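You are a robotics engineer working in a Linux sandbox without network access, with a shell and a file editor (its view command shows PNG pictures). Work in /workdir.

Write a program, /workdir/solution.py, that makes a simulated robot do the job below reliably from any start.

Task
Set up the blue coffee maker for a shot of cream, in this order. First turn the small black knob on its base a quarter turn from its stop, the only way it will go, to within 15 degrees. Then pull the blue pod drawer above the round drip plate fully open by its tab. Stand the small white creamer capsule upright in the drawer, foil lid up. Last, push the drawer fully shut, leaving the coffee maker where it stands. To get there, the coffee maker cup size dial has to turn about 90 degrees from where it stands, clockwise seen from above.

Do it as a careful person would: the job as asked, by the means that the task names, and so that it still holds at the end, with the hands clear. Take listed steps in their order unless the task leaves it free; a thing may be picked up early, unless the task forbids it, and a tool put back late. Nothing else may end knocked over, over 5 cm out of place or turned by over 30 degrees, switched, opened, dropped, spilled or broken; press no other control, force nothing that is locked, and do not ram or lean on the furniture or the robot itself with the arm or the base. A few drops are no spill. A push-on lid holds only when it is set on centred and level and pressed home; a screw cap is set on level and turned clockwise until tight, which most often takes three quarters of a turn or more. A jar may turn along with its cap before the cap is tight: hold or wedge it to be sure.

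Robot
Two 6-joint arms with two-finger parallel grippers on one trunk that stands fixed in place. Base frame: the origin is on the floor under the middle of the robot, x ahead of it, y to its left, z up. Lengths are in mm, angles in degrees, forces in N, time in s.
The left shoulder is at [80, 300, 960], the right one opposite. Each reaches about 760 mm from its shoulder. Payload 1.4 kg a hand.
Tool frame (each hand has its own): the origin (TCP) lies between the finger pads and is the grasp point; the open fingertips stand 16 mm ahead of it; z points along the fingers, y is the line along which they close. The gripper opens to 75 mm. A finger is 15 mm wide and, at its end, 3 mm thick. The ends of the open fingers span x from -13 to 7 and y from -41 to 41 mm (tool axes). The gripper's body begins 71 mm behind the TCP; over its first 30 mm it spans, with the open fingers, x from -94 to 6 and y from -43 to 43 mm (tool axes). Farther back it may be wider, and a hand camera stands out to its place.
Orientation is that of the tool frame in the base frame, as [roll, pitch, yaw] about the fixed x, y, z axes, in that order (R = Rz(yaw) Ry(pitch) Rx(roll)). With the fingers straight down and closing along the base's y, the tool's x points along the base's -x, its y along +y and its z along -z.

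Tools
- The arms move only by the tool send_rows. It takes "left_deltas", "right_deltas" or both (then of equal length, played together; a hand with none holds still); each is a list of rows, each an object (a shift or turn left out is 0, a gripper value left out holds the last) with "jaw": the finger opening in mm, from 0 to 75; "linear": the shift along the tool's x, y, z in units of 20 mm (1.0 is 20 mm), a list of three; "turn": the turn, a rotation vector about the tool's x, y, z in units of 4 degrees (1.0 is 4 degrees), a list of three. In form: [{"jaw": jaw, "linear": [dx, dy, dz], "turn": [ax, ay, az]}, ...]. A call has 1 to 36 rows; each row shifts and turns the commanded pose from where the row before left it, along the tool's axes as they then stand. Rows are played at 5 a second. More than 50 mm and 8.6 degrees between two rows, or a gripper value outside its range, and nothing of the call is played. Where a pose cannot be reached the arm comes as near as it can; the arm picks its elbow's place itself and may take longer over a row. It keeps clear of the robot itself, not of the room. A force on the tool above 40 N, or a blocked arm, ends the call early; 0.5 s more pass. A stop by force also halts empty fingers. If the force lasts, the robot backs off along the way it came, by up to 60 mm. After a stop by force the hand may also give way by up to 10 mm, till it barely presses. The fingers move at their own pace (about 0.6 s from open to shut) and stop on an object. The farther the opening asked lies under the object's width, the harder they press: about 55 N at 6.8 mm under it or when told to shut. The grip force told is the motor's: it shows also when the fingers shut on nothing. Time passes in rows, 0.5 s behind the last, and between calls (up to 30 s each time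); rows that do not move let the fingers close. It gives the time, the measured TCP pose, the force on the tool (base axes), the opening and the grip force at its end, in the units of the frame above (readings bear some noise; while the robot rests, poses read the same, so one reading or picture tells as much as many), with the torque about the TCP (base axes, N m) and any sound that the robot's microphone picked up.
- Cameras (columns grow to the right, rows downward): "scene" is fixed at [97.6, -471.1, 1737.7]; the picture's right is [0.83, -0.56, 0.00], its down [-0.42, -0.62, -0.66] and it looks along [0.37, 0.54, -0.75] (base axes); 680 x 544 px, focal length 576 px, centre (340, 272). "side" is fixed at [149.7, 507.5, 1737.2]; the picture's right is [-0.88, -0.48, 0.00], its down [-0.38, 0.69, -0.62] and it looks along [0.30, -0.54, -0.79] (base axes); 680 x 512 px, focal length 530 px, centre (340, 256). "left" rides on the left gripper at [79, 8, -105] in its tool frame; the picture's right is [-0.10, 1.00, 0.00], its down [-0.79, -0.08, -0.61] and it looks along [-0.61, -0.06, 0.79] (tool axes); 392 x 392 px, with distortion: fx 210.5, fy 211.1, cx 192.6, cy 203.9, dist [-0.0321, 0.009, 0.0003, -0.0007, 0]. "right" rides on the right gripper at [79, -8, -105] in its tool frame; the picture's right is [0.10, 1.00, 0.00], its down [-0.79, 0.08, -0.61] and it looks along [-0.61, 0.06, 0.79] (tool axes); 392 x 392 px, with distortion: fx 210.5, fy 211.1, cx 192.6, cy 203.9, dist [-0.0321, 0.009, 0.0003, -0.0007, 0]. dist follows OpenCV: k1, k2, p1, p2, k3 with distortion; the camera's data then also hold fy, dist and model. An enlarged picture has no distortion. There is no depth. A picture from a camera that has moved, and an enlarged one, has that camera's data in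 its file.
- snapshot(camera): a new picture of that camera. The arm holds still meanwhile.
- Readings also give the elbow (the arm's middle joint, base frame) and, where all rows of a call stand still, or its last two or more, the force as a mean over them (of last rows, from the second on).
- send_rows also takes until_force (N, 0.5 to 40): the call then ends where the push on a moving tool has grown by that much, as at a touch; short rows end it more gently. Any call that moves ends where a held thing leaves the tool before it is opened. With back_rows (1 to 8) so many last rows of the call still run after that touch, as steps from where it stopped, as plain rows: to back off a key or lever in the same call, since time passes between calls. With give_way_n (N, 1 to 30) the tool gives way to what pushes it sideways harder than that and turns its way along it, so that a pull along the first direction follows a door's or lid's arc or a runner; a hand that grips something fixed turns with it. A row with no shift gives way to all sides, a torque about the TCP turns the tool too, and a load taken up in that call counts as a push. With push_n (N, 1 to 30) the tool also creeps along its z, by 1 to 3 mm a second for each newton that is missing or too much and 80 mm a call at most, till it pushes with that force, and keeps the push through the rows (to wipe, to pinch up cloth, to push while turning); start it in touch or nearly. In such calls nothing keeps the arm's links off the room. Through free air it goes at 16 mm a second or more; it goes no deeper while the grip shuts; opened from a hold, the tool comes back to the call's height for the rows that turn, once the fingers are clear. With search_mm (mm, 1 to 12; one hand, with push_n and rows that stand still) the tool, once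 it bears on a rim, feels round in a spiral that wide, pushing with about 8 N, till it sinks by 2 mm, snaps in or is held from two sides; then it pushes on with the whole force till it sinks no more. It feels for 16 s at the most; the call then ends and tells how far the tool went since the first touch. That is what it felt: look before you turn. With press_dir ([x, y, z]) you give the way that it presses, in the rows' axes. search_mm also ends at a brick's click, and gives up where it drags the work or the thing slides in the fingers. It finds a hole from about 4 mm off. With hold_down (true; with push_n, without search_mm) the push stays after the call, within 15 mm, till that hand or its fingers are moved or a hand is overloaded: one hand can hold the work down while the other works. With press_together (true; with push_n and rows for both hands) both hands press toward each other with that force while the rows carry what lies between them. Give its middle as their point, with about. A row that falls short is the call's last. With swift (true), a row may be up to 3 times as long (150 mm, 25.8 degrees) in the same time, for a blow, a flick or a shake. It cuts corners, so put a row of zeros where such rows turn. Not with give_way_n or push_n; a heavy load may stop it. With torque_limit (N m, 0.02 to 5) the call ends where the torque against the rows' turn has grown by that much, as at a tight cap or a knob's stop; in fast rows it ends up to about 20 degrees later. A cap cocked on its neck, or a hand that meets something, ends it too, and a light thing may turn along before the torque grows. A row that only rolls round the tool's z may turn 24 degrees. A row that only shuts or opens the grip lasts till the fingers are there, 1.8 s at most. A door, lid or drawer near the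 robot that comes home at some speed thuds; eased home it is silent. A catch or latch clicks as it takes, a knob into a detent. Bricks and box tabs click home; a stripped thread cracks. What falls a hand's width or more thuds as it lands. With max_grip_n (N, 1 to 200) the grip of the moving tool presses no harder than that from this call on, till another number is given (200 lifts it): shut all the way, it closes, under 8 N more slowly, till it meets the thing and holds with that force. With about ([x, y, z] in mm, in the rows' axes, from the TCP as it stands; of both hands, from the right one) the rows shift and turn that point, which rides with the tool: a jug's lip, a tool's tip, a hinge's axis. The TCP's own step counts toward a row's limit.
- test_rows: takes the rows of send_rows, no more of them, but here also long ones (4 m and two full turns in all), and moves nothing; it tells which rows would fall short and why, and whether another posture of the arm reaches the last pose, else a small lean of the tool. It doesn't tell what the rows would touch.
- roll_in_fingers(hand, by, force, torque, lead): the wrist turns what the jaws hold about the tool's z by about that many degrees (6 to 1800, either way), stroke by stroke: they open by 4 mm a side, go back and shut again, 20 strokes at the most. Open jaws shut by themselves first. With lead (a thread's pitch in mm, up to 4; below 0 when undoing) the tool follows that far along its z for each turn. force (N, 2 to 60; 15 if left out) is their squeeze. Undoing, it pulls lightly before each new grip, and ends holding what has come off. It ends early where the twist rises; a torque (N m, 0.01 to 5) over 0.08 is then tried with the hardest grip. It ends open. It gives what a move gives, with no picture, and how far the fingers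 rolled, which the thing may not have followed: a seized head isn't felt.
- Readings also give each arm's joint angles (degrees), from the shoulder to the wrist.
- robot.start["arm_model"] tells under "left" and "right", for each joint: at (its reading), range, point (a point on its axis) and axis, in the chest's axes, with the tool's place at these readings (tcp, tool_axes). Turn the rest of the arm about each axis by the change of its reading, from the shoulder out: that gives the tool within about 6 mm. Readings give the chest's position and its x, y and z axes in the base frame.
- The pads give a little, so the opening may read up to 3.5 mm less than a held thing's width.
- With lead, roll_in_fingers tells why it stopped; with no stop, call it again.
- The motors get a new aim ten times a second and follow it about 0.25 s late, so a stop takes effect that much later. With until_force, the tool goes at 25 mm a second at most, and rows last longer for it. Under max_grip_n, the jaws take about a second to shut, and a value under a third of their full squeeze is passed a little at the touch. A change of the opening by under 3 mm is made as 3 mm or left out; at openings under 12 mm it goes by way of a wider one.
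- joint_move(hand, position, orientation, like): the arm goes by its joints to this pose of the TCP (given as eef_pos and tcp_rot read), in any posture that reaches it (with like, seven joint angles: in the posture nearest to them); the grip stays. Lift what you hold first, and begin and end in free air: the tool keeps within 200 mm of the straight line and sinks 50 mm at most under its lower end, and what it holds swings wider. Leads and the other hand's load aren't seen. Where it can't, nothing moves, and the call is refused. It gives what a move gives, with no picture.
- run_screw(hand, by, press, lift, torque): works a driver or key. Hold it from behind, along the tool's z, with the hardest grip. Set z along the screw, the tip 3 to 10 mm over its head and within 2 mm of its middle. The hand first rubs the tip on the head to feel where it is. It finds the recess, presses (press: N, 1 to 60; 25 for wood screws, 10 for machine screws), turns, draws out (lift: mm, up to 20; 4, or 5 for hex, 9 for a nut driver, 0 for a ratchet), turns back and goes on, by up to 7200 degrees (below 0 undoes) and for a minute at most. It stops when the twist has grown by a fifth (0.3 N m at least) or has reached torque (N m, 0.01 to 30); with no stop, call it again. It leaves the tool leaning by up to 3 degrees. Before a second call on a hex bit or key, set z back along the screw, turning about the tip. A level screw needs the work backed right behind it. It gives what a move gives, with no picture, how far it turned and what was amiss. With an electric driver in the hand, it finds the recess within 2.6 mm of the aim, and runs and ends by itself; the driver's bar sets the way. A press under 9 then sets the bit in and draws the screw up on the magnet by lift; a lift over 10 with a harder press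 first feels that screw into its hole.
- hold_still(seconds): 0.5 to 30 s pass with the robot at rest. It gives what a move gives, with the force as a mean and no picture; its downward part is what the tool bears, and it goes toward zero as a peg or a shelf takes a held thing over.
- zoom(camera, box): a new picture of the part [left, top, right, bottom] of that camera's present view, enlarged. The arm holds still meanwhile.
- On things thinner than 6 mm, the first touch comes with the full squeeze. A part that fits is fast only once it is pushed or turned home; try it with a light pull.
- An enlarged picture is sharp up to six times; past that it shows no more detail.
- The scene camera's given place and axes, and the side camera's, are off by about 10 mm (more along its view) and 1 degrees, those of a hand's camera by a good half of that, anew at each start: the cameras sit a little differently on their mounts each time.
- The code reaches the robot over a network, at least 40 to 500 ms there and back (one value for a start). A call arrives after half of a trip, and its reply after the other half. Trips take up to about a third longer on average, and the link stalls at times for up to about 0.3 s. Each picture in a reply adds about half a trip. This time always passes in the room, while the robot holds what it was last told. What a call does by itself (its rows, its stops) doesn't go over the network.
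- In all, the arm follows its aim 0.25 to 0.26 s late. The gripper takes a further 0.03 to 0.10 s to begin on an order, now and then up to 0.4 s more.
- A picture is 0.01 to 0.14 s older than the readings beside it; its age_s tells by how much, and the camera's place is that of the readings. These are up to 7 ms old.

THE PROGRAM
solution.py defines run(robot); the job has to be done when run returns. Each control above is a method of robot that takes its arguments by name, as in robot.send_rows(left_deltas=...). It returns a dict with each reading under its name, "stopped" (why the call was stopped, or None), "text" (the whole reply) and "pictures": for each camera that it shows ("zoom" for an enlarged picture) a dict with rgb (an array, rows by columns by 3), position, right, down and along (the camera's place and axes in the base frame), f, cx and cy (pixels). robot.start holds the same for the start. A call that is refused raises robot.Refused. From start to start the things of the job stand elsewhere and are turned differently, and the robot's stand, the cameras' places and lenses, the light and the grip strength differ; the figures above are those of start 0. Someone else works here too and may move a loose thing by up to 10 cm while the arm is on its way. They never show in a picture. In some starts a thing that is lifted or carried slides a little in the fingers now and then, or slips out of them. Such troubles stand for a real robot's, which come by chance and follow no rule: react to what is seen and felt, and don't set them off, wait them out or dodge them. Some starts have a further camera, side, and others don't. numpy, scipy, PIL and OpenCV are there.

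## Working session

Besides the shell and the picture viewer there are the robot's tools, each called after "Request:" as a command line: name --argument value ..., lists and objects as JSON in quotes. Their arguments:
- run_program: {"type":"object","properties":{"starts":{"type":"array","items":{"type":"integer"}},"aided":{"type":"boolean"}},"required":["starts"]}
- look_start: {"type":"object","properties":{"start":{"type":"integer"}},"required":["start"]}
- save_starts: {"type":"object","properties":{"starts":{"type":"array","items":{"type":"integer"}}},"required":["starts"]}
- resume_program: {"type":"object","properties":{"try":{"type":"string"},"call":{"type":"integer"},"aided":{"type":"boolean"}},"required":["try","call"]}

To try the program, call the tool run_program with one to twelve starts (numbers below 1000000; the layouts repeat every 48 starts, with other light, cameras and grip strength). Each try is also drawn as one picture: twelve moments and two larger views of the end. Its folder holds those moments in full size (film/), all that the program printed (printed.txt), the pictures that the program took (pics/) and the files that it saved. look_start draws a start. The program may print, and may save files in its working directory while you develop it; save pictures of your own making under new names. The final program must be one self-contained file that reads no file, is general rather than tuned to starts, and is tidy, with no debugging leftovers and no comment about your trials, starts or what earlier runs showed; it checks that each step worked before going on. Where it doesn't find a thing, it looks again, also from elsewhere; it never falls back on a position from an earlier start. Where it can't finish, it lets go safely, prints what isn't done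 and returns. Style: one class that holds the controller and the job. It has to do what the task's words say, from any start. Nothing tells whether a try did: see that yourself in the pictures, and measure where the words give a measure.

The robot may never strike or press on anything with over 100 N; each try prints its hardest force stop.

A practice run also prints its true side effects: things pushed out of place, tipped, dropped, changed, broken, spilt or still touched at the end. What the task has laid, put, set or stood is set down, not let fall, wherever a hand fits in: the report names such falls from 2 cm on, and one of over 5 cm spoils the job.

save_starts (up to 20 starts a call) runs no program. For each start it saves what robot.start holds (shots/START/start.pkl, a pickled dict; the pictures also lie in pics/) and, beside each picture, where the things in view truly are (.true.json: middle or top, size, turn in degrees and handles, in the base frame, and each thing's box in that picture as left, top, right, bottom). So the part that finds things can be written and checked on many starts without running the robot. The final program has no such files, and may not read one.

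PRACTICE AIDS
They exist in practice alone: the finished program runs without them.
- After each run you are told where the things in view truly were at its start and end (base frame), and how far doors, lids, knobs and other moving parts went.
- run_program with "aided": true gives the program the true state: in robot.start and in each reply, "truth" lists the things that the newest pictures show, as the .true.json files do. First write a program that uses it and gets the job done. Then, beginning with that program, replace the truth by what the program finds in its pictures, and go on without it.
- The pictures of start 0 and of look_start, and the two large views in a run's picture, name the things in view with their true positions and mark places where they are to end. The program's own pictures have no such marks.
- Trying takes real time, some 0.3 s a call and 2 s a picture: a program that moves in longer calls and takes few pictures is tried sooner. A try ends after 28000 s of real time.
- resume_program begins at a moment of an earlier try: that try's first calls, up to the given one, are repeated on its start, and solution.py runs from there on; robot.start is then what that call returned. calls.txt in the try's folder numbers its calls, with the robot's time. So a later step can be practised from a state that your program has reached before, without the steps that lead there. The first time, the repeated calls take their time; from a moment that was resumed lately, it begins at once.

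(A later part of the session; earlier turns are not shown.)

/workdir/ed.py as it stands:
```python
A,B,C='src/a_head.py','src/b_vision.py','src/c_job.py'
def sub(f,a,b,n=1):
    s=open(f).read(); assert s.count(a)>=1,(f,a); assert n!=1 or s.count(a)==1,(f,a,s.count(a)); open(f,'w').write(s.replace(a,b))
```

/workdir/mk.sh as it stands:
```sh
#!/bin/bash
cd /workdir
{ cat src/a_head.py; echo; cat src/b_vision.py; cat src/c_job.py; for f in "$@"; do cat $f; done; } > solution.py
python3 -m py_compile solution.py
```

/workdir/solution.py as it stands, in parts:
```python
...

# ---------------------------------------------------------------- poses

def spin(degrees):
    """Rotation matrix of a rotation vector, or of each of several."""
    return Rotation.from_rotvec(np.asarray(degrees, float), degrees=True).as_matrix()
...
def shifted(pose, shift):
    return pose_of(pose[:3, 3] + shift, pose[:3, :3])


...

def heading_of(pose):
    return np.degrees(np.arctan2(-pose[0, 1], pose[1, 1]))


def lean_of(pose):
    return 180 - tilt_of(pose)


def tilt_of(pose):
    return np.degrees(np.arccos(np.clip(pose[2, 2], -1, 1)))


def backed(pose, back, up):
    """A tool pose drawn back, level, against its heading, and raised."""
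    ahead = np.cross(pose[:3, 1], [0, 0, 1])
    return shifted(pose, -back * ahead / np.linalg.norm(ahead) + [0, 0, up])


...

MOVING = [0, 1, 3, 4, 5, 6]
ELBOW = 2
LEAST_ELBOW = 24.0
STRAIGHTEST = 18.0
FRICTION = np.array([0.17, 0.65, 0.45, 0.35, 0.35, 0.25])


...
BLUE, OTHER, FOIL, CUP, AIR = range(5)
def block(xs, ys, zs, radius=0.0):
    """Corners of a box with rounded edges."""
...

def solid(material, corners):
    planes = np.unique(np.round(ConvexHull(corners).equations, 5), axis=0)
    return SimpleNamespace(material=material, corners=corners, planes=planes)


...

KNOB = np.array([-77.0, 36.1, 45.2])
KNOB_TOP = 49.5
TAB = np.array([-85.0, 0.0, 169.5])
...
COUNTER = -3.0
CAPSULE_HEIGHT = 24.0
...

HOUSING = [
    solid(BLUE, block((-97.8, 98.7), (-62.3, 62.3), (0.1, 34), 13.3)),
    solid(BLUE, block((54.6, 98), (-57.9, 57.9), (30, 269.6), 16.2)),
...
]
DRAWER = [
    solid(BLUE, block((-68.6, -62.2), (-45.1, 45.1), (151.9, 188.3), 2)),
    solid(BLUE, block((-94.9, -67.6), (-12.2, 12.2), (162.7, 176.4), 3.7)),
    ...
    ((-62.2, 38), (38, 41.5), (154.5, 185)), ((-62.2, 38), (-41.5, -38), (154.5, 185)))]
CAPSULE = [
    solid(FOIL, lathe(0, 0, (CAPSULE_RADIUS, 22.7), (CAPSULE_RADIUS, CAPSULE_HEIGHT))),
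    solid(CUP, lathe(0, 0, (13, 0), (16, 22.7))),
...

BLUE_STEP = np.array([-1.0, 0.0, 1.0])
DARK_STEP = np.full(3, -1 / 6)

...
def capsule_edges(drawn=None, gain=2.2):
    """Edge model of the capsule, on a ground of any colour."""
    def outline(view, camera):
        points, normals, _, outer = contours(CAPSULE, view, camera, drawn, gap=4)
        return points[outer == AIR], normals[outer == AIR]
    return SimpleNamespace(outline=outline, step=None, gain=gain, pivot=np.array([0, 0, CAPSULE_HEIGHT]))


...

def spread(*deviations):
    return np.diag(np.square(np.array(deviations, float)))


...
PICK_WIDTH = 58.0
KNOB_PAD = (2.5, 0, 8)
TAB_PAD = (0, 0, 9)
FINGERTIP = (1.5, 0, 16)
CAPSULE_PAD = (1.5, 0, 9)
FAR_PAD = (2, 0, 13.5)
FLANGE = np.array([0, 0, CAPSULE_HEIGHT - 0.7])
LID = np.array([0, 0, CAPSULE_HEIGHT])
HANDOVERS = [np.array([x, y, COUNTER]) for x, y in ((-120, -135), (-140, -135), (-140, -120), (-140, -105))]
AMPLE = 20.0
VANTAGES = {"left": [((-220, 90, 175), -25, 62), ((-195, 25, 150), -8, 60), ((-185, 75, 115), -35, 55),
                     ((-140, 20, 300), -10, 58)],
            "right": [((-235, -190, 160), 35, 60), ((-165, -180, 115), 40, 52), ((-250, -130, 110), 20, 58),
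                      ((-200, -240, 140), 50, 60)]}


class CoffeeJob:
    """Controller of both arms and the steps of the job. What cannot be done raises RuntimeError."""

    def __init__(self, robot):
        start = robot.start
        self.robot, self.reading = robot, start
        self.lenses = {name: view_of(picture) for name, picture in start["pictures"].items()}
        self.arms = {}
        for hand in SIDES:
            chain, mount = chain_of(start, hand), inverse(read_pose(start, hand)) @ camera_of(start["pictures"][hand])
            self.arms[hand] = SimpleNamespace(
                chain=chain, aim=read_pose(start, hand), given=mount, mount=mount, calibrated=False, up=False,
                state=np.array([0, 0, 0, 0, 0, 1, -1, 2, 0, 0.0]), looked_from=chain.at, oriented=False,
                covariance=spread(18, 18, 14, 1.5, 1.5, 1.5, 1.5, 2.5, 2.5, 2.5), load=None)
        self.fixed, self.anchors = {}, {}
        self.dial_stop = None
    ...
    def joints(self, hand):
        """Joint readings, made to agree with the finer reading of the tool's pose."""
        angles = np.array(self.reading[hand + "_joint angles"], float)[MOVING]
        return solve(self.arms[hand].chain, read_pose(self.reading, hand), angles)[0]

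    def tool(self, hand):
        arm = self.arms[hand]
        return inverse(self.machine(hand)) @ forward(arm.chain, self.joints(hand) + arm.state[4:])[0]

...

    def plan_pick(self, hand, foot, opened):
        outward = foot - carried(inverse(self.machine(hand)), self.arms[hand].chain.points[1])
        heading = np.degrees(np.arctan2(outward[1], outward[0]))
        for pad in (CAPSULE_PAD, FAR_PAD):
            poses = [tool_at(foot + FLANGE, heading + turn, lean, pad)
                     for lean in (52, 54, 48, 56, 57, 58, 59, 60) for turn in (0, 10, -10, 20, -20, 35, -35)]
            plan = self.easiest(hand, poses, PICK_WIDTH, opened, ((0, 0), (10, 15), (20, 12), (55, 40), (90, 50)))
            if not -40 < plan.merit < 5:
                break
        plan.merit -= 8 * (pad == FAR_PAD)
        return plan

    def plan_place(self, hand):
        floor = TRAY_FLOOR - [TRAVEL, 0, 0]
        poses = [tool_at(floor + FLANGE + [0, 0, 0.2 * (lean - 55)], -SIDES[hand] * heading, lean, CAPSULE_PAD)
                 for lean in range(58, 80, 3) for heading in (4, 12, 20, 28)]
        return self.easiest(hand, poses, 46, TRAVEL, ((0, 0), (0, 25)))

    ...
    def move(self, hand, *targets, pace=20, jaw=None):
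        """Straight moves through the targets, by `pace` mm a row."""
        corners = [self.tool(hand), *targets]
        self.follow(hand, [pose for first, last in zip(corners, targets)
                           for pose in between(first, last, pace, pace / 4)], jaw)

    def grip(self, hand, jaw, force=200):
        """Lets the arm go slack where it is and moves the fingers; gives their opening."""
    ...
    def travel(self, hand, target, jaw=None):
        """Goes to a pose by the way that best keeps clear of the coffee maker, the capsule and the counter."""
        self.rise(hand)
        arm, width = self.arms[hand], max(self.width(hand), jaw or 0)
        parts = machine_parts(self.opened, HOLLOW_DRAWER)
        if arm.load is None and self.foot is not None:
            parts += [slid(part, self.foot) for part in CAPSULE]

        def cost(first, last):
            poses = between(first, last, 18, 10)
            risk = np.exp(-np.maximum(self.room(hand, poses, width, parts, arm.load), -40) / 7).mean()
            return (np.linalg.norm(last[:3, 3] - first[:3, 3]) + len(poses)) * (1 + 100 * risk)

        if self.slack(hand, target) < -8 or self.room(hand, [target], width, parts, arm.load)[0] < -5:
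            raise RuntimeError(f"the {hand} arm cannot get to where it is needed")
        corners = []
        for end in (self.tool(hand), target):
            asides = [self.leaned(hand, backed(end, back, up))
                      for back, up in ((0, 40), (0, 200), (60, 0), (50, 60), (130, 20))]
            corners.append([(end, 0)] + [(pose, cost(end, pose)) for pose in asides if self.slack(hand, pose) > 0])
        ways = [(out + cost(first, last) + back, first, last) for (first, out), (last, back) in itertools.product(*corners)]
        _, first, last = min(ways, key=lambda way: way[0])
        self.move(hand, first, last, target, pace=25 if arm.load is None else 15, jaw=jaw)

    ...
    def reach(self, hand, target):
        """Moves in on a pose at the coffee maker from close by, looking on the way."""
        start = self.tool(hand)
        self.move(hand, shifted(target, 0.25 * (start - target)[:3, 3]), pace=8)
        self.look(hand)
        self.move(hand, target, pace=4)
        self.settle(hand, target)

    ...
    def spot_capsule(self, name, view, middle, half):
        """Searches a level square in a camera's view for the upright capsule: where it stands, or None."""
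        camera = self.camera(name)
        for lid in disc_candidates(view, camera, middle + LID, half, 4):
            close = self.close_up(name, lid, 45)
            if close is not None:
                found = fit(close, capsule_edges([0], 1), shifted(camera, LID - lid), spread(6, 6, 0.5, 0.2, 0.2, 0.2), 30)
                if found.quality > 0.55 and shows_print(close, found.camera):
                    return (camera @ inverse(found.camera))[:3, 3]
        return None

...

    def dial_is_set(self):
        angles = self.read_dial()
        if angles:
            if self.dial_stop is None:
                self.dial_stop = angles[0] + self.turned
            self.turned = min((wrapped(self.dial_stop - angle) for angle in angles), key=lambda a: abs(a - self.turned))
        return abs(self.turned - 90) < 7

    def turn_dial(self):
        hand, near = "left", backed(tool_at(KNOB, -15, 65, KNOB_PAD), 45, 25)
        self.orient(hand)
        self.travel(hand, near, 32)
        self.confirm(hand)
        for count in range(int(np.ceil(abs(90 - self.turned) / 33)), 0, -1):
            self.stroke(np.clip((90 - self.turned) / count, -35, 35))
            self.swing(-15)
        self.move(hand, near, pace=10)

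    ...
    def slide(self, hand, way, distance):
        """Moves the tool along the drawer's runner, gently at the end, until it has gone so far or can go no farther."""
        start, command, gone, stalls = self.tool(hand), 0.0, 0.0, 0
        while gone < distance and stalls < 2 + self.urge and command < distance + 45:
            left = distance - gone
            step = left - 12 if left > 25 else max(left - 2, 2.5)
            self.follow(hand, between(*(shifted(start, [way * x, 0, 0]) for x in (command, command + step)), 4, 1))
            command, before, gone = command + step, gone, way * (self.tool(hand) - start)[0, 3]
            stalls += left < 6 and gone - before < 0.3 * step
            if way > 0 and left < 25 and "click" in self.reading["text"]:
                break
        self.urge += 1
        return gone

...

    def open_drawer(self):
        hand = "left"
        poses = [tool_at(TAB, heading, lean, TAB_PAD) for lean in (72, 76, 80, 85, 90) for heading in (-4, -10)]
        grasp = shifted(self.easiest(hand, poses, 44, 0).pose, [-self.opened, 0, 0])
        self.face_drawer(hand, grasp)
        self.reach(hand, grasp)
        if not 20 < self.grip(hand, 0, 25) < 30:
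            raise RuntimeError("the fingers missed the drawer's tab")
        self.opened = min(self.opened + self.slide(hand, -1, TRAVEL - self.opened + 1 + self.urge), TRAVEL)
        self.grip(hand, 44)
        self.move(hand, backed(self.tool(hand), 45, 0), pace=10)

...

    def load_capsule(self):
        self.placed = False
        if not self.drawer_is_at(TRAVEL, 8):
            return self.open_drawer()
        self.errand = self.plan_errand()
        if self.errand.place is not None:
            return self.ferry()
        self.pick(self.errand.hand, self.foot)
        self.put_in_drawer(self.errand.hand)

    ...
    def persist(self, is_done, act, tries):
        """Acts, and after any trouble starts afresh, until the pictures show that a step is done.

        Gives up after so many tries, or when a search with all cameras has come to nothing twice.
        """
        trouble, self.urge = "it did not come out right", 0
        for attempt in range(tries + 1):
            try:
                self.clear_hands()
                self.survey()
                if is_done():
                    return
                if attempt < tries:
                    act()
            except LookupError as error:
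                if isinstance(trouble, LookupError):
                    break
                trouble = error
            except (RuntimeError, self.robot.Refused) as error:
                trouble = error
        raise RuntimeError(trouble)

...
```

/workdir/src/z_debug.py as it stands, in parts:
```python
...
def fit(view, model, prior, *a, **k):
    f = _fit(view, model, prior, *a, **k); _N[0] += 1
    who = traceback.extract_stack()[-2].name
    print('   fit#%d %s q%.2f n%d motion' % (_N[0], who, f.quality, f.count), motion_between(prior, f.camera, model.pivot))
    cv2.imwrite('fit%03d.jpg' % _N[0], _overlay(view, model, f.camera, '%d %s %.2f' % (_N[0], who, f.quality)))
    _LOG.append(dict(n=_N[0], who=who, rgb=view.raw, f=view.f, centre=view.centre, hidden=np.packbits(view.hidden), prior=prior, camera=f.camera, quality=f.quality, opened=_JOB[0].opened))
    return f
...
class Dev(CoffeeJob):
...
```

Request:
run_program --starts '[1,6]' --aided true

```text
start 1: the program ran to its end; ended at 316 s after 240 calls; force stops 0; side effects: none; picture: runs/022_start1/film.png
truly, at the start (base frame, mm): coffee maker cup size dial middle [619.0, 99.0, 997.0], turned to 0.0 degrees (shut 0.0, open 120.0); coffee maker pod drawer middle [660.0, 58.0, 1119.0], slid to 0.0 (shut 0.0, open 95.0); plain creamer cup middle [591.0, -104.0, 962.0], turned -30.0 degrees; sideboard drawer middle [631.0, 255.0, 804.0], slid to 0.0 (shut 0.0, open 254.0); silicone bar mat middle [675.0, 275.0, 951.0], turned 0.0 degrees; mug middle [639.0, 500.0, 1002.0], turned 0.0 degrees; coffee maker brew button middle [609.0, 26.0, 989.0], slid to -0.0 (shut 0.0, open 3.0); mug middle [745.0, 382.0, 1001.0], turned -75.0 degrees
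truly, at the end (base frame, mm): coffee maker cup size dial middle [619.0, 99.0, 997.0], turned to 89.2 degrees (shut 0.0, open 120.0); coffee maker pod drawer middle [660.0, 58.0, 1119.0], slid to 0.0 (shut 0.0, open 95.0); plain creamer cup middle [682.0, 55.0, 1124.0], turned -22.0 degrees; sideboard drawer middle [631.0, 255.0, 804.0], slid to 0.0 (shut 0.0, open 254.0); silicone bar mat middle [675.0, 275.0, 951.0], turned 0.0 degrees; mug middle [639.0, 500.0, 1002.0], turned 0.0 degrees; coffee maker brew button middle [609.0, 26.0, 989.0], slid to -0.0 (shut 0.0, open 3.0); mug middle [745.0, 382.0, 1001.0], turned -75.0 degrees
truly, parts that move: coffee maker cup size dial turns from 0 (shut) to 120 (open) degrees: 0 at the start, 0 to 89.2 on the way, 89.2 at the end; coffee maker pod drawer slides from 0 (shut) to 95 (open) mm: 0 at the start, 0 to 95 on the way, 0 at the end; sideboard drawer slides from 0 (shut) to 254 (open) mm: 0 at the start, 0 to 0 on the way, 0 at the end; coffee maker brew button slides from 0 (shut) to 3 (open) mm: -0 at the start, -0 to -0 on the way, -0 at the end; coffee maker water lid turns from 0 (shut) to 100 (open) degrees: -0 at the start, -0 to -0 on the way, -0 at the end; air conditioner front grille turns from 0 (shut) to 85 (open) degrees: -0 at the start, -0 to -0 on the way, -0 at the end
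                                                                                                                                                                                                                                                                                                                                                                                                                                                                                                                                                                                                                                                                                                                                                                                                                                                   
                                                                                                                                                                                                                                                                                                                                                                                                                                                                                                                                                                                                                                                                                                                                                                                                                                                                                                                                                                                                                                                                                                                                                                                                                                                                                                                                                                                                                                                                                                                                                           

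cpu 64 ['open_drawer: the coffee maker has moved', 'ferry: the capsule is not where it was seen', 'load_capsule: the capsule is not where it was seen', 'load_capsule: fake tilt']

start 6: the program ran to its end; ended at 287 s after 193 calls; force stops 0; side effects: none; picture: runs/022_start6/film.png
truly, at the start (base frame, mm): coffee maker cup size dial middle [569.0, 99.0, 997.0], turned to 0.0 degrees (shut 0.0, open 120.0); coffee maker pod drawer middle [610.0, 58.0, 1119.0], slid to 0.0 (shut 0.0, open 95.0); plain creamer cup middle [666.0, -91.0, 962.0], turned -147.0 degrees; sideboard drawer middle [581.0, 255.0, 804.0], slid to 0.0 (shut 0.0, open 254.0); silicone bar mat middle [625.0, 275.0, 951.0], turned 0.0 degrees; mug middle [589.0, 500.0, 1002.0], turned 0.0 degrees; coffee maker brew button middle [559.0, 26.0, 989.0], slid to -0.0 (shut 0.0, open 3.0); mug middle [695.0, 382.0, 1001.0], turned -75.0 degrees
truly, at the end (base frame, mm): coffee maker cup size dial middle [569.0, 99.0, 997.0], turned to 89.5 degrees (shut 0.0, open 120.0); coffee maker pod drawer middle [610.0, 58.0, 1119.0], slid to 0.0 (shut 0.0, open 95.0); plain creamer cup middle [628.0, 53.0, 1124.0], turned -146.0 degrees; sideboard drawer middle [581.0, 255.0, 804.0], slid to 0.0 (shut 0.0, open 254.0); silicone bar mat middle [625.0, 275.0, 951.0], turned 0.0 degrees; mug middle [589.0, 500.0, 1002.0], turned 0.0 degrees; coffee maker brew button middle [559.0, 26.0, 989.0], slid to -0.0 (shut 0.0, open 3.0); mug middle [695.0, 382.0, 1001.0], turned -75.0 degrees
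truly, parts that move: coffee maker cup size dial turns from 0 (shut) to 120 (open) degrees: 0 at the start, 0 to 89.5 on the way, 89.5 at the end; coffee maker pod drawer slides from 0 (shut) to 95 (open) mm: 0 at the start, 0 to 95 on the way, 0 at the end; sideboard drawer slides from 0 (shut) to 254 (open) mm: 0 at the start, 0 to 0 on the way, 0 at the end; coffee maker brew button slides from 0 (shut) to 3 (open) mm: -0 at the start, -0 to -0 on the way, -0 at the end; coffee maker water lid turns from 0 (shut) to 100 (open) degrees: -0 at the start, -0 to -0 on the way, -0 at the end; air conditioner front grille turns from 0 (shut) to 85 (open) degrees: -0 at the start, -0 to -0 on the way, -0 at the end
                                                                                                                                                                                                                                                                                                                                                                                                                                                                                                                                                                                                                                                                                                                                                                                                                                                                                                                                                        
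                                                                                                                                                                                                                                                                                                                                                                                                                                                                                                                                                                                                                                                                                                                                                                                                                                                                                                                                                                                                                                                                                                                                                                                                                                                                                                                                                                                                                                                                                                                                                           

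cpu 48 ['open_drawer: the coffee maker has moved', 'load_capsule: fake tilt']
```

```bash
cd /workdir && grep -E "^>> (spot|capsule_is|plan_err|sight|survey)|^!!|FAKED" runs/022_start1/printed.txt | cut -c1-140; echo; grep -E "^>> (spot|capsule_is|plan_err|sight)|^!!|FAKED" runs/021_start9/printed.txt | grep -v "None$" | cut -c1-140
```

```text
>> survey -> False
>> survey -> False
>> survey -> False
>> survey -> False
>> spot_capsule scene 300 -> [ -80.4 -170.    -3. ]
>> plan_errand -> namespace(hand='left', place=None)
>> survey -> False
FAKED
>> survey -> True
!! open_drawer the coffee maker has moved
>> survey -> False
>> survey -> False
>> survey -> False
>> spot_capsule scene 33 -> None
>> spot_capsule scene 300 -> None
>> spot_capsule side 33 -> None
>> spot_capsule side 300 -> [ -79.8 -169.6   -2.9]
>> capsule_is_in_drawer -> False
>> plan_errand -> namespace(hand='right', place=array([-120., -135.,   -3.]))
>> sight_capsule right 10 -> None
!! ferry the capsule is not where it was seen
!! load_capsule the capsule is not where it was seen
>> survey -> False
>> spot_capsule scene 33 -> None
>> spot_capsule scene 300 -> None
>> spot_capsule side 33 -> None
>> spot_capsule side 300 -> [ -37.2 -114.9   -3. ]
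>> capsule_is_in_drawer -> False
>> plan_errand -> namespace(hand='right', place=array([-120., -135.,   -3.]))
>> sight_capsule right 10 -> [ -38.4 -116.5   -2.6]
>> sight_capsule right 5 -> [ -38.2 -117.4   -3.1]
>> sight_capsule right 3 -> [ -37.2 -119.8   -3.4]
>> survey -> False
>> spot_capsule scene 33 -> None
>> spot_capsule scene 300 -> [-123.9 -133.8   -3. ]
>> capsule_is_in_drawer -> False
>> plan_errand -> namespace(hand='left', place=None)
>> sight_capsule left 10 -> [-126.6 -132.8   -1.8]
>> sight_capsule left 5 -> [-126.5 -132.1   -2.3]
>> sight_capsule left 3 -> [-126.6 -131.8   -2.2]
!! load_capsule fake tilt
>> survey -> False
>> spot_capsule scene 33 -> None
>> spot_capsule scene 300 -> [-127.1 -131.7   -3. ]
>> capsule_is_in_drawer -> False
>> plan_errand -> namespace(hand='left', place=None)
>> sight_capsule left 10 -> [-129.3 -130.8   -1.2]
>> sight_capsule left 5 -> [-129.1 -130.5   -1. ]
>> sight_capsule left 3 -> [-129.3 -130.2   -1.4]
>> survey -> False
>> spot_capsule scene 33 -> [-105.2   -2.1  158.1]
>> capsule_is_in_drawer -> True
>> survey -> False
>> survey -> False

>> spot_capsule right 300 -> [ -61.  -142.    -2.7]
>> plan_errand -> namespace(hand='right', place=None)
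>> spot_capsule right 300 -> [ -58.6 -140.9   -2.8]
>> capsule_is_in_drawer -> False
>> plan_errand -> namespace(hand='right', place=None)
!! load_capsule the capsule is not where it was seen
>> spot_capsule right 300 -> [  32.3 -109.4   -2.9]
>> capsule_is_in_drawer -> False
>> plan_errand -> namespace(hand='right', place=array([-140., -135.,   -3.]))
>> sight_capsule right 10 -> [  30.3 -110.3   -2.9]
>> sight_capsule right 5 -> [  29.6 -107.2   -2.6]
>> sight_capsule right 3 -> [  30.8 -106.9   -2.4]
>> spot_capsule right 300 -> [-136.3 -133.7   -2.8]
>> capsule_is_in_drawer -> False
>> plan_errand -> namespace(hand='left', place=None)
>> sight_capsule left 10 -> [-139.6 -131.4   -1.6]
>> sight_capsule left 5 -> [-140.1 -130.4   -2.5]
>> sight_capsule left 3 -> [-138.6 -130.8   -2.8]
>> spot_capsule left 33 -> [-96.7   0.5 158.1]
>> capsule_is_in_drawer -> True
```

```bash
cd /workdir && grep -nE "fit#.*(refit|spot)|^>> (spot|survey)|FAKED" runs/022_start1/printed.txt | cut -c1-150 | sed -n 1,60p
```

```text
1:   fit#1 refit q0.70 n354 motion [-0.1  0.  -0.9  0.2  0.4 -0.3]
2:   fit#2 refit q0.71 n339 motion [-0.3 -2.5  1.3  0.1 -0.1  0.1]
3:>> survey -> False
4:   fit#3 refit q0.70 n351 motion [-0.  -0.1  0.   0.   0.  -0. ]
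5:   fit#4 refit q0.72 n338 motion [ 0.1  0.2 -0.3  0.   0.   0. ]
6:>> survey -> False
51:   fit#12 refit q0.70 n352 motion [-0.2 -0.3  0.1 -0.   0.   0.1]
52:   fit#13 refit q0.71 n338 motion [ 0.  -0.2 -0.  -0.  -0.   0.1]
53:>> survey -> False
55:   fit#14 refit q0.71 n352 motion [-0.   0.   0.1 -0.  -0.   0. ]
56:   fit#15 refit q0.71 n338 motion [ 0.1  0.2 -0.1 -0.   0.  -0. ]
57:>> survey -> False
58:   fit#16 spot_capsule q0.97 n67 motion [-0.9  0.5  0.   0.  -0.   0. ]
59:>> spot_capsule scene 300 -> [ -80.4 -170.    -3. ]
61:   fit#17 refit q0.70 n352 motion [ 0. -0. -0. -0.  0. -0.]
62:   fit#18 refit q0.72 n338 motion [-0.1 -0.2  0.1 -0.  -0.   0. ]
63:>> survey -> False
64:   fit#19 refit q0.70 n352 motion [ 0. -0. -0. -0.  0.  0.]
66:FAKED
71:   fit#21 refit q0.11 n348 motion [ -8.5 -15.8   4.4   0.3  -0.1  -2.9]
72:   fit#22 refit q0.69 n355 motion [-0.2 -0.1 -0.8  0.2  0.3 -0.3]
73:   fit#23 refit q0.04 n336 motion [ -2.9 -26.6 -13.6  -0.3  -0.    0.9]
74:   fit#24 refit q0.70 n339 motion [-0.4 -2.6  1.4  0.1 -0.1  0.4]
75:>> survey -> True
79:   fit#25 refit q0.70 n351 motion [ 0.1 -0.1 -0.1  0.   0.  -0. ]
80:   fit#26 refit q0.71 n338 motion [ 0.   0.1 -0.1  0.   0.  -0. ]
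81:>> survey -> False
82:   fit#27 refit q0.70 n351 motion [ 0. -0. -0.  0.  0.  0.]
111:   fit#32 refit q0.71 n363 motion [-0.5  0.3  0.1 -0.   0.  -0.2]
112:   fit#33 refit q0.74 n346 motion [-0.5 -0.3  0.3 -0.  -0.1 -0. ]
113:>> survey -> False
114:   fit#34 refit q0.71 n363 motion [-0.   0.1  0.1  0.  -0.  -0. ]
116:   fit#35 refit q0.71 n363 motion [ 0. -0. -0.  0.  0.  0.]
117:   fit#36 refit q0.76 n346 motion [-0.1 -0.2  0.2  0.  -0.   0. ]
118:>> survey -> False
119:>> spot_capsule scene 33 -> None
120:   fit#37 spot_capsule q0.28 n80 motion [-1.9  2.5 -0.   0.   0.  -0. ]
121:   fit#38 spot_capsule q0.25 n84 motion [-2.  -0.7 -0.  -0.  -0.   0. ]
122:   fit#39 spot_capsule q0.25 n80 motion [ 1.4  4.8 -0.   0.   0.  -0. ]
123:   fit#40 spot_capsule q0.25 n94 motion [-2.5  2.9 -0.   0.   0.  -0. ]
124:>> spot_capsule scene 300 -> None
125:>> spot_capsule side 33 -> None
126:   fit#41 spot_capsule q1.00 n74 motion [ 1.2  0.9  0.1  0.  -0.   0. ]
127:>> spot_capsule side 300 -> [ -79.8 -169.6   -2.9]
129:   fit#42 refit q0.70 n363 motion [ 0. -0.  0. -0. -0.  0.]
152:   fit#50 refit q0.71 n363 motion [ 0. -0. -0.  0.  0. -0.]
153:   fit#51 refit q0.75 n346 motion [ 0.1  0.2 -0.1  0.   0.  -0. ]
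154:>> survey -> False
155:>> spot_capsule scene 33 -> None
156:   fit#52 spot_capsule q0.28 n80 motion [-1.8  2.4 -0.   0.   0.  -0. ]
157:   fit#53 spot_capsule q0.25 n84 motion [-1.9 -0.7 -0.  -0.  -0.   0. ]
158:   fit#54 spot_capsule q0.12 n81 motion [ 0.6 -0.8  0.   0.  -0.  -0. ]
159:   fit#55 spot_capsule q0.22 n80 motion [-0.3  0.7 -0.   0.  -0.  -0. ]
160:>> spot_capsule scene 300 -> None
161:>> spot_capsule side 33 -> None
162:   fit#56 spot_capsule q0.99 n70 motion [ 0.3 -1.5  0.   0.  -0.  -0. ]
163:>> spot_capsule side 300 -> [ -37.2 -114.9   -3. ]
165:   fit#57 refit q0.72 n363 motion [-0.1  0.1  0.1 -0.  -0.  -0. ]
204:   fit#71 refit q0.70 n363 motion [ 0.  -0.1 -0.   0.   0.   0. ]
205:   fit#72 refit q0.75 n346 motion [-0.  -0.2  0.1 -0.  -0.   0. ]
```

```bash
cd /workdir && ls runs/022_start1 | head -100 | tr '\n' ' '; ls runs/022_start1/pics | tr '\n' ' ' | cut -c1-2500; cat mo.py
```

```text
calls.txt film film.png fit001.jpg fit002.jpg fit003.jpg fit004.jpg fit005.jpg fit006.jpg fit007.jpg fit008.jpg fit009.jpg fit010.jpg fit011.jpg fit012.jpg fit013.jpg fit014.jpg fit015.jpg fit016.jpg fit017.jpg fit018.jpg fit019.jpg fit020.jpg fit021.jpg fit022.jpg fit023.jpg fit024.jpg fit025.jpg fit026.jpg fit027.jpg fit028.jpg fit029.jpg fit030.jpg fit031.jpg fit032.jpg fit033.jpg fit034.jpg fit035.jpg fit036.jpg fit037.jpg fit038.jpg fit039.jpg fit040.jpg fit041.jpg fit042.jpg fit043.jpg fit044.jpg fit045.jpg fit046.jpg fit047.jpg fit048.jpg fit049.jpg fit050.jpg fit051.jpg fit052.jpg fit053.jpg fit054.jpg fit055.jpg fit056.jpg fit057.jpg fit058.jpg fit059.jpg fit060.jpg fit061.jpg fit062.jpg fit063.jpg fit064.jpg fit065.jpg fit066.jpg fit067.jpg fit068.jpg fit069.jpg fit070.jpg fit071.jpg fit072.jpg fit073.jpg fit074.jpg fit075.jpg fit076.jpg fit077.jpg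 fit078.jpg fit079.jpg fit080.jpg fit081.jpg fit082.jpg fit083.jpg fit084.jpg fit085.jpg fit086.jpg fit087.jpg fit088.jpg fit089.jpg fit090.jpg fit091.jpg fit092.jpg fit093.jpg fit094.jpg fit095.jpg fit096.jpg fit097.jpg 000_left.json 000_left.png 000_right.json 000_right.png 000_scene.json 000_scene.png 000_side.json 000_side.png 001_zoom.json 001_zoom.png 002_zoom.json 002_zoom.png 003_zoom.json 003_zoom.png 004_zoom.json 004_zoom.png 006_zoom.json 006_zoom.png 007_zoom.json 007_zoom.png 008_zoom.json 008_zoom.png 009_zoom.json 009_zoom.png 013_zoom.json 013_zoom.png 014_zoom.json 014_zoom.png 016_zoom.json 016_zoom.png 019_zoom.json 019_zoom.png 021_zoom.json 021_zoom.png 032_zoom.json 032_zoom.png 043_zoom.json 043_zoom.png 056_zoom.json 056_zoom.png 057_zoom.json 057_zoom.png 058_zoom.json 058_zoom.png 059_zoom.json 059_zoom.png 060_zoom.json 060_zoom.png 061_zoom.json 061_zoom.png 062_zoom.json 062_zoom.png 063_zoom.json 063_zoom.png 064_zoom.json 064_zoom.png 066_zoom.json 066_zoom.png 067_zoom.json 067_zoom.png 071_zoom.json 071_zoom.png 072_zoom.json 072_zoom.png 073_zoom.json 073_zoom.png 074_zoom.json 074_zoom.png 075_zoom.json 075_zoom.png 076_zoom.json 076_zoom.png 077_zoom.json 077_zoom.png 082_zoom.json 082_zoom.png 083_zoom.json 083_zoom.png 084_zoom.json 084_zoom.png 088_zoom.json 088_zoom.png 090_zoom.json 090_zoom.png 092_zoom.json 092_zoom.png 097_zoom.json 097_zoom.png 112_zoom.json 112_zoom.png 113_zoom.json 113_zoom.png 114_zoom.json 114_zoom.png 115_zoom.json 115_zoom.png 116_zoom.json 116_zoom.png 117_zoom.json 117_zoom.png 118_zoom.json 118_zoom.png 119_zoom.json 119_zoom.png 120_zoom.json 120_zoom.png 121_zoom.json 121_zoom.png 122_zoom.json 122_zoom.png 123_zoom.json 123_zoom.png 124_zoom.json 124_zoom.png 126_zoom.json 126_zoom.png 127_zoom.json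 127_zoom.png 131_zoom.json 131_zoom.png 132_zoom.json 132_zoom.png 134_zoom.json 134_zoom.png 136_zoom.json 136_zoom.png 137_zoom.json 137_zoom.png 142_zoom.json 142_zoom.png 143_zoom.json 143_zoom.png 144_zoom.json 144_zoom.png 145_zoom.json 145_zoom.png 146_zoom.json 146_zoom.png 148_zoom.json 148_zoom.png 149_zoom.json 149_zoom.png 150_zoom.json 150_zoom.png 151_zoom.json 151_zoom.png 152_zoom.json 152_zoom.png 153_zoom.json 153_zoom.png 154_zoom.json 154_zoom.png 158_zoom.json 158_zoom.png 159_zoom.json 159_zoom.png 161_zoom.json 161_zoom.png 163_zoom.json 163_zoom.png 169_zoom.json 169_zoom.png 171_zoom.json 171_zoom.png 172_zoom.json 172_zoom.png 181_zoom.json 181_zoom.png 182_zoom.json 182_zoom.png 183_zoom.json 183_zoom.png 185_zoom.json 185_zoom.png 186_zoom.json 186_zoom.png 187_zoom.json 187_zoom.png 190_zoom.json 190_zoom.png 191_zoom.json 191_zoom.png 194_zoom.json 194_zoom.png 196_zoom.jso
import sys,cv2,numpy as np
# usage: mo.py out cols scale files...
out,cols,sc=sys.argv[1],int(sys.argv[2]),float(sys.argv[3])
ims=[cv2.imread(f) for f in sys.argv[4:]]
ims=[cv2.resize(i,None,fx=sc,fy=sc,interpolation=cv2.INTER_CUBIC if sc>1 else cv2.INTER_AREA) for i in ims]
H=max(i.shape[0] for i in ims);W=max(i.shape[1] for i in ims)
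rows=(len(ims)+cols-1)//cols
M=np.zeros((H*rows,W*cols,3),np.uint8)
for k,i in enumerate(ims):
    M[k//cols*H:k//cols*H+i.shape[0],k%cols*W:k%cols*W+i.shape[1]]=i
cv2.imwrite(out,M)
```

```bash
cd /workdir && python3 mo.py /tmp/m.png 2 1 runs/022_start1/pics/061_zoom.png runs/022_start1/pics/118_zoom.png
```

```text
(no output)
```

View /tmp/m.png

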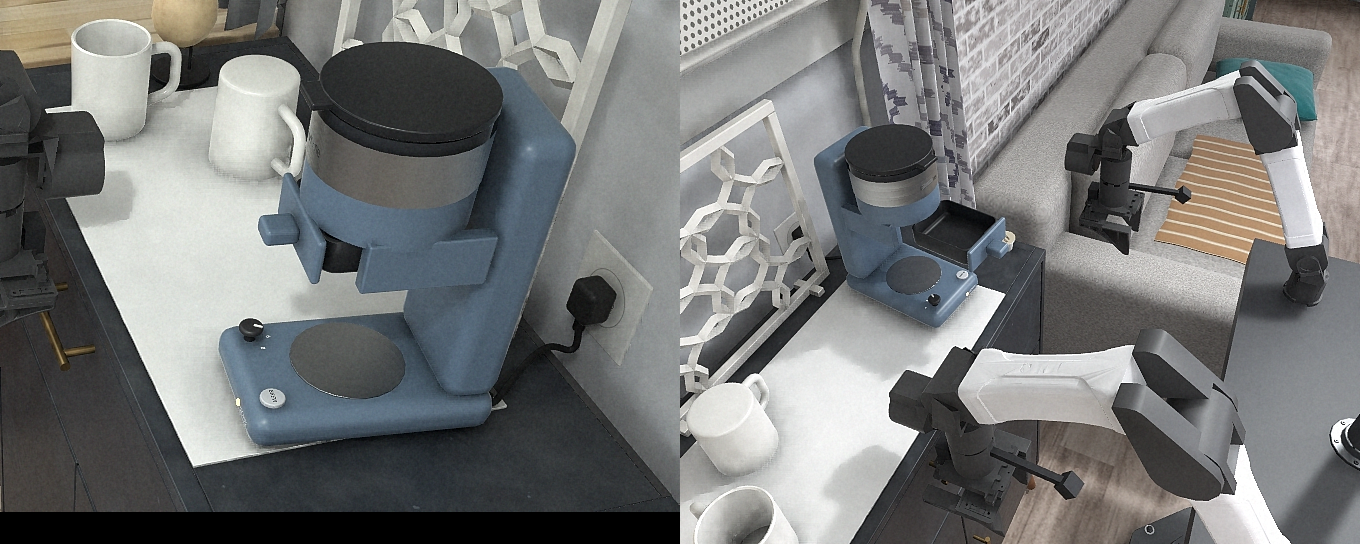

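```bash
cd /workdir && sed -n 110,128p runs/022_start1/calls.txt | cut -c1-150; python3 mo.py /tmp/m.png 3 0.75 runs/022_start1/pics/11[3-9]_zoom.png runs/022_start1/pics/12[0-1]_zoom.png
```

```text
110 135.1 s zoom
111 135.4 s zoom
112 138.0 s send_rows
113 138.1 s zoom
114 140.3 s send_rows
115 140.3 s zoom
116 140.6 s zoom
117 142.7 s send_rows
118 146.3 s send_rows
119 149.0 s send_rows
120 149.1 s zoom
121 149.5 s zoom
122 149.8 s zoom
123 149.9 s zoom
124 150.3 s zoom
125 150.5 s zoom
126 150.7 s zoom
127 150.9 s zoom
128 151.1 s zoom
```

View /tmp/m.png

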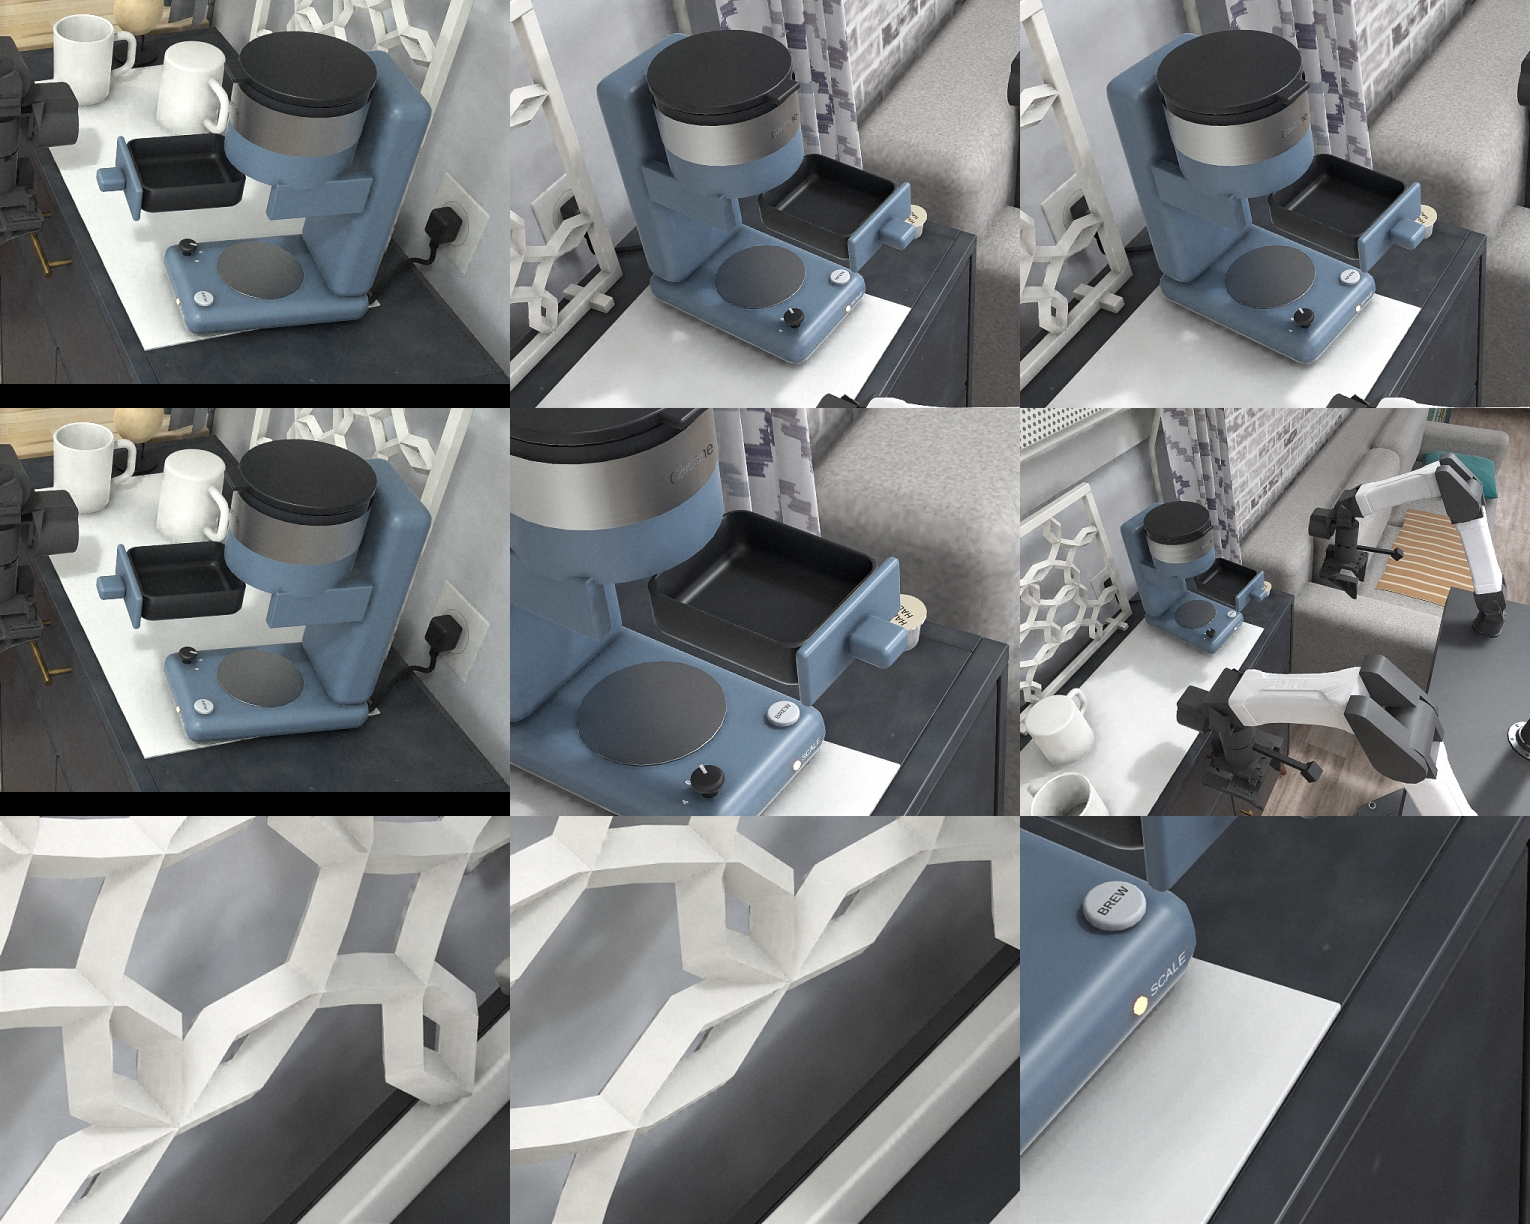

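```bash
cd /workdir && ./mk.sh && awk 'length>120{print FILENAME": "FNR": "length}' solution.py; python3 - <<'EOF'
import ast,re
s=open('solution.py').read(); t=ast.parse(s)
names=[]
for n in t.body:
    if isinstance(n,ast.FunctionDef): names.append(n.name)
    elif isinstance(n,ast.Assign):
        for x in ast.walk(n.targets[0]):
            if isinstance(x,ast.Name): names.append(x.id)
    elif isinstance(n,ast.ClassDef):
        names+= [m.name for m in n.body if isinstance(m,ast.FunctionDef)]
for k in names:
    c=len(re.findall(r'\b'+k+r'\b',s))
    if c<=2: print(k,c,end='; ')
EOF
python3 -m pyflakes solution.py 2>&1 | head; python3 -m pycodestyle --max-line-length=120 solution.py 2>&1 | head
```

```text
solution.py: 793: 124
solution.py: 991: 123
solution.py: 1079: 121
lean_of 1; wrapped 2; LEAST_ELBOW 2; chain_of 2; FOIL 2; CUP 2; KNOB_TOP 2; FINGER_BULK 2; PALM 2; FIXED_PARTS 2; DRAWER_FRONT 2; hand_points 2; clearance 2; DARK_STEP 2; hide 2; first_hit 2; finger_edges 2; find_edges 2; pointer_angle 2; drawer_opening 2; disc_candidates 2; shows_print 2; TAB_PAD 2; HANDOVERS 2; VANTAGES 2; __init__ 1; rise 2; find_machine 2; calibrate 2; read_dial 2; read_drawer 2; sight_capsule 2; stroke 2; swing 2; dial_is_set 2; turn_dial 2; shut_drawer 2; put_in_drawer 2; capsule_is_at_hand 2; capsule_is_in_drawer 2; load_capsule 2; let_go 2; persist 2; 
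python3.13: No module named pyflakes
python3.13: No module named pycodestyle
```

```bash
cd /workdir && python3 - <<'EOF'
exec(open('ed.py').read())
sub(A,'''def lean_of(pose):
    return 180 - tilt_of(pose)


''','')
sub(A,'''# ---------------------------------------------------------------- poses

def spin''','''
# ---------------------------------------------------------------- poses

def spin''')
sub(A,'''def heading_of(pose):
''','''def heading_of(pose):
    """Turn of a pose about the upright, told by its y axis."""
''')
sub(A,'''def tilt_of(pose):
''','''def tilt_of(pose):
    """Angle between a pose's z axis and the upright."""
''')
sub(A,'''MOVING = [0, 1, 3, 4, 5, 6]
ELBOW = 2
LEAST_ELBOW = 24.0
STRAIGHTEST = 18.0
FRICTION = np.array([0.17, 0.65, 0.45, 0.35, 0.35, 0.25])
''','''MOVING = [0, 1, 3, 4, 5, 6]  # the six joints among the seven readings
ELBOW = 2
STRAIGHTEST = 18.0  # the elbow's angle with the arm stretched out
LEAST_ELBOW = 24.0
FRICTION = np.array([0.17, 0.65, 0.45, 0.35, 0.35, 0.25])  # degrees by which each joint trails its command
''')
sub(A,'''def solid(material, corners):
''','''def solid(material, corners):
    """The convex body round some corners."""
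''')
sub(A,'''KNOB = np.array([-77.0, 36.1, 45.2])
''','''# Places on the coffee maker, with its drawer shut. It stands on a thin mat, so the counter lies below its origin.
KNOB = np.array([-77.0, 36.1, 45.2])
''')
sub(A,'''HOUSING = [
''','''# Base, column, brew head, tank, lip of the tank's lid, the drawer's two rails, knob, knob's stem, brew button.
HOUSING = [
''')
sub(A,'''DRAWER = [
    solid(BLUE, block((-68.6''','''# Front, tab, tray.
DRAWER = [
    solid(BLUE, block((-68.6''')
sub(A,'''CAPSULE = [
    solid(FOIL''','''# Lid with its flange, and cup, about the middle of the capsule's foot.
CAPSULE = [
    solid(FOIL''')

sub(B,'''BLUE_STEP = np.array([-1.0, 0.0, 1.0])
''','''# Weights of the step in log red, green and blue across the edge of something blue, and of something dark.
BLUE_STEP = np.array([-1.0, 0.0, 1.0])
''')
sub(B,'''def spread(*deviations):
''','''def spread(*deviations):
    """Covariance matrix of independent errors."""
''')

sub(C,'''KNOB_PAD = (2.5, 0, 8)
''','''
# The points of the fingers, in the tool frame, that meet each thing.
KNOB_PAD = (2.5, 0, 8)
''')
sub(C,'''FAR_PAD = (2, 0, 13.5)
FLANGE''','''FAR_PAD = (2, 0, 13.5)

FLANGE''')
sub(C,'''LID = np.array([0, 0, CAPSULE_HEIGHT])
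HANDOVERS = [np.array([x, y, COUNTER]) for x, y in ((-120, -135), (-140, -135), (-140, -120), (-140, -105))]
AMPLE = 20.0
VANTAGES''','''LID = np.array([0, 0, CAPSULE_HEIGHT])
AMPLE = 20.0  # the margin of reach or clearance above which no pose is better than another

# Places on the counter beside the coffee maker where one hand can leave the capsule for the other.
HANDOVERS = [np.array([x, y, COUNTER]) for x, y in ((-120, -135), (-140, -135), (-140, -120), (-140, -105))]

# Tool poses (place, heading, lean) from which each hand's camera has the coffee maker in view.
VANTAGES''')
sub(C,'''    """Controller of both arms and the steps of the job. What cannot be done raises RuntimeError."""
''','''    """Controller of both arms and the steps of the job.

    An arm's `state` holds the coffee maker's place and heading in the base frame and the errors of the six joints.
    `opened` is the drawer's travel, `turned` the dial's, and `foot` the place where the capsule stands.
    What cannot be done raises RuntimeError, and what cannot be found LookupError.
    """
''')
sub(C,'''        ways = [(out + cost(first, last) + back, first, last) for (first, out), (last, back) in itertools.product(*corners)]
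''','''        ways = [(out + cost(first, last) + back, first, last)
                for (first, out), (last, back) in itertools.product(*corners)]
''')
sub(C,'''                found = fit(close, capsule_edges([0], 1), shifted(camera, LID - lid), spread(6, 6, 0.5, 0.2, 0.2, 0.2), 30)
''','''                found = fit(close, capsule_edges(drawn=[0], gain=1), shifted(camera, LID - lid),
                            spread(6, 6, 0.5, 0.2, 0.2, 0.2), 30)
''')
sub(C,'''        """Moves the tool along the drawer's runner, gently at the end, until it has gone so far or can go no farther."""
''','''        """Moves the tool along the drawer's runner, gently at the end, until it has gone so far or stalls.

        Each further call within a step urges it on a little more. Gives how far the tool went.
        """
''')
sub(C,'''        Gives up after so many tries, or when a search with all cameras has come to nothing twice.
        """
        trouble, self.urge = "it did not come out right", 0
''','''        Gives up after so many tries, or after three fruitless searches with all cameras.
        """
        trouble, fruitless, self.urge = "it did not come out right", 0, 0
''')
sub(C,'''                if isinstance(trouble, LookupError):
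                    break
                trouble = error
''','''                trouble, fruitless = error, fruitless + 1
                if fruitless == 3:
                    break
''')
sub(C,'''    def plan_pick(self, hand, foot, opened):
''','''    def plan_pick(self, hand, foot, opened):
        """How a hand best takes the capsule from a place; with the very fingertips only where that is far away."""
''')
sub(C,'''    def plan_place(self, hand):
''','''    def plan_place(self, hand):
        """How a hand best holds the capsule in the middle of the open drawer."""
''')
sub(C,'''    def dial_is_set(self):
''','''    def dial_is_set(self):
        """Judges the dial's turn by its mark where that is seen, and else by how far the hand has turned it."""
''')
sub(C,'''    def turn_dial(self):
''','''    def turn_dial(self):
        """Turns the knob in strokes short enough for the arm's reach."""
''')
sub(C,'''    def open_drawer(self):
''','''    def open_drawer(self):
        """Takes the tab by its sides and pulls the drawer out to its stop."""
''')
sub(C,'''    def load_capsule(self):
''','''    def load_capsule(self):
        """Does what is next needed to get the capsule into the drawer."""
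''')
EOF
cat > src/y_d.py <<'EOF'
# drop the capsule on the way up
_ONCE = set()
_put = Dev.put_in_drawer
def _p(self, hand):
    if 'd' not in _ONCE:
        _ONCE.add('d')
        self.move(hand, backed(self.tool(hand), 0, _H[0]))
        self.grip(hand, 50); self.grip(hand, 0, 10)
    return _put(self, hand)
Dev.put_in_drawer = _p
_H = [140]
_run = run
def run(robot):
    _H[0] = 140 if robot.start['left_eef_pos'][0] * 10 % 2 < 1 else 40
    _run(robot); print('H', _H)
EOF
./mk.sh && awk 'length>120{print FILENAME": "FNR": "length}' solution.py; sed -n 1,22p solution.py; ./mk.sh src/z_debug.py src/y_d.py
```

```text
"""Sets up the pod coffee maker: turn the dial, open the drawer, load the creamer capsule, shut the drawer.

All work is planned in the coffee maker's frame: origin under its middle, x toward its back, y to the left, z up.
A solid model of the coffee maker is fitted to the pictures. That places the fixed cameras in this frame and,
through the hand cameras, tells how far each arm's joints truly are from their readings.
Lengths are in mm and angles in degrees; poses are 4 x 4 matrices.
"""
import itertools
from types import SimpleNamespace

import cv2
import numpy as np
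from scipy.ndimage import maximum_filter
from scipy.spatial import ConvexHull
from scipy.spatial.transform import Rotation


# ---------------------------------------------------------------- poses

def spin(degrees):
    """Rotation matrix of a rotation vector, or of each of several."""
    return Rotation.from_rotvec(np.asarray(degrees, float), degrees=True).as_matrix()
```

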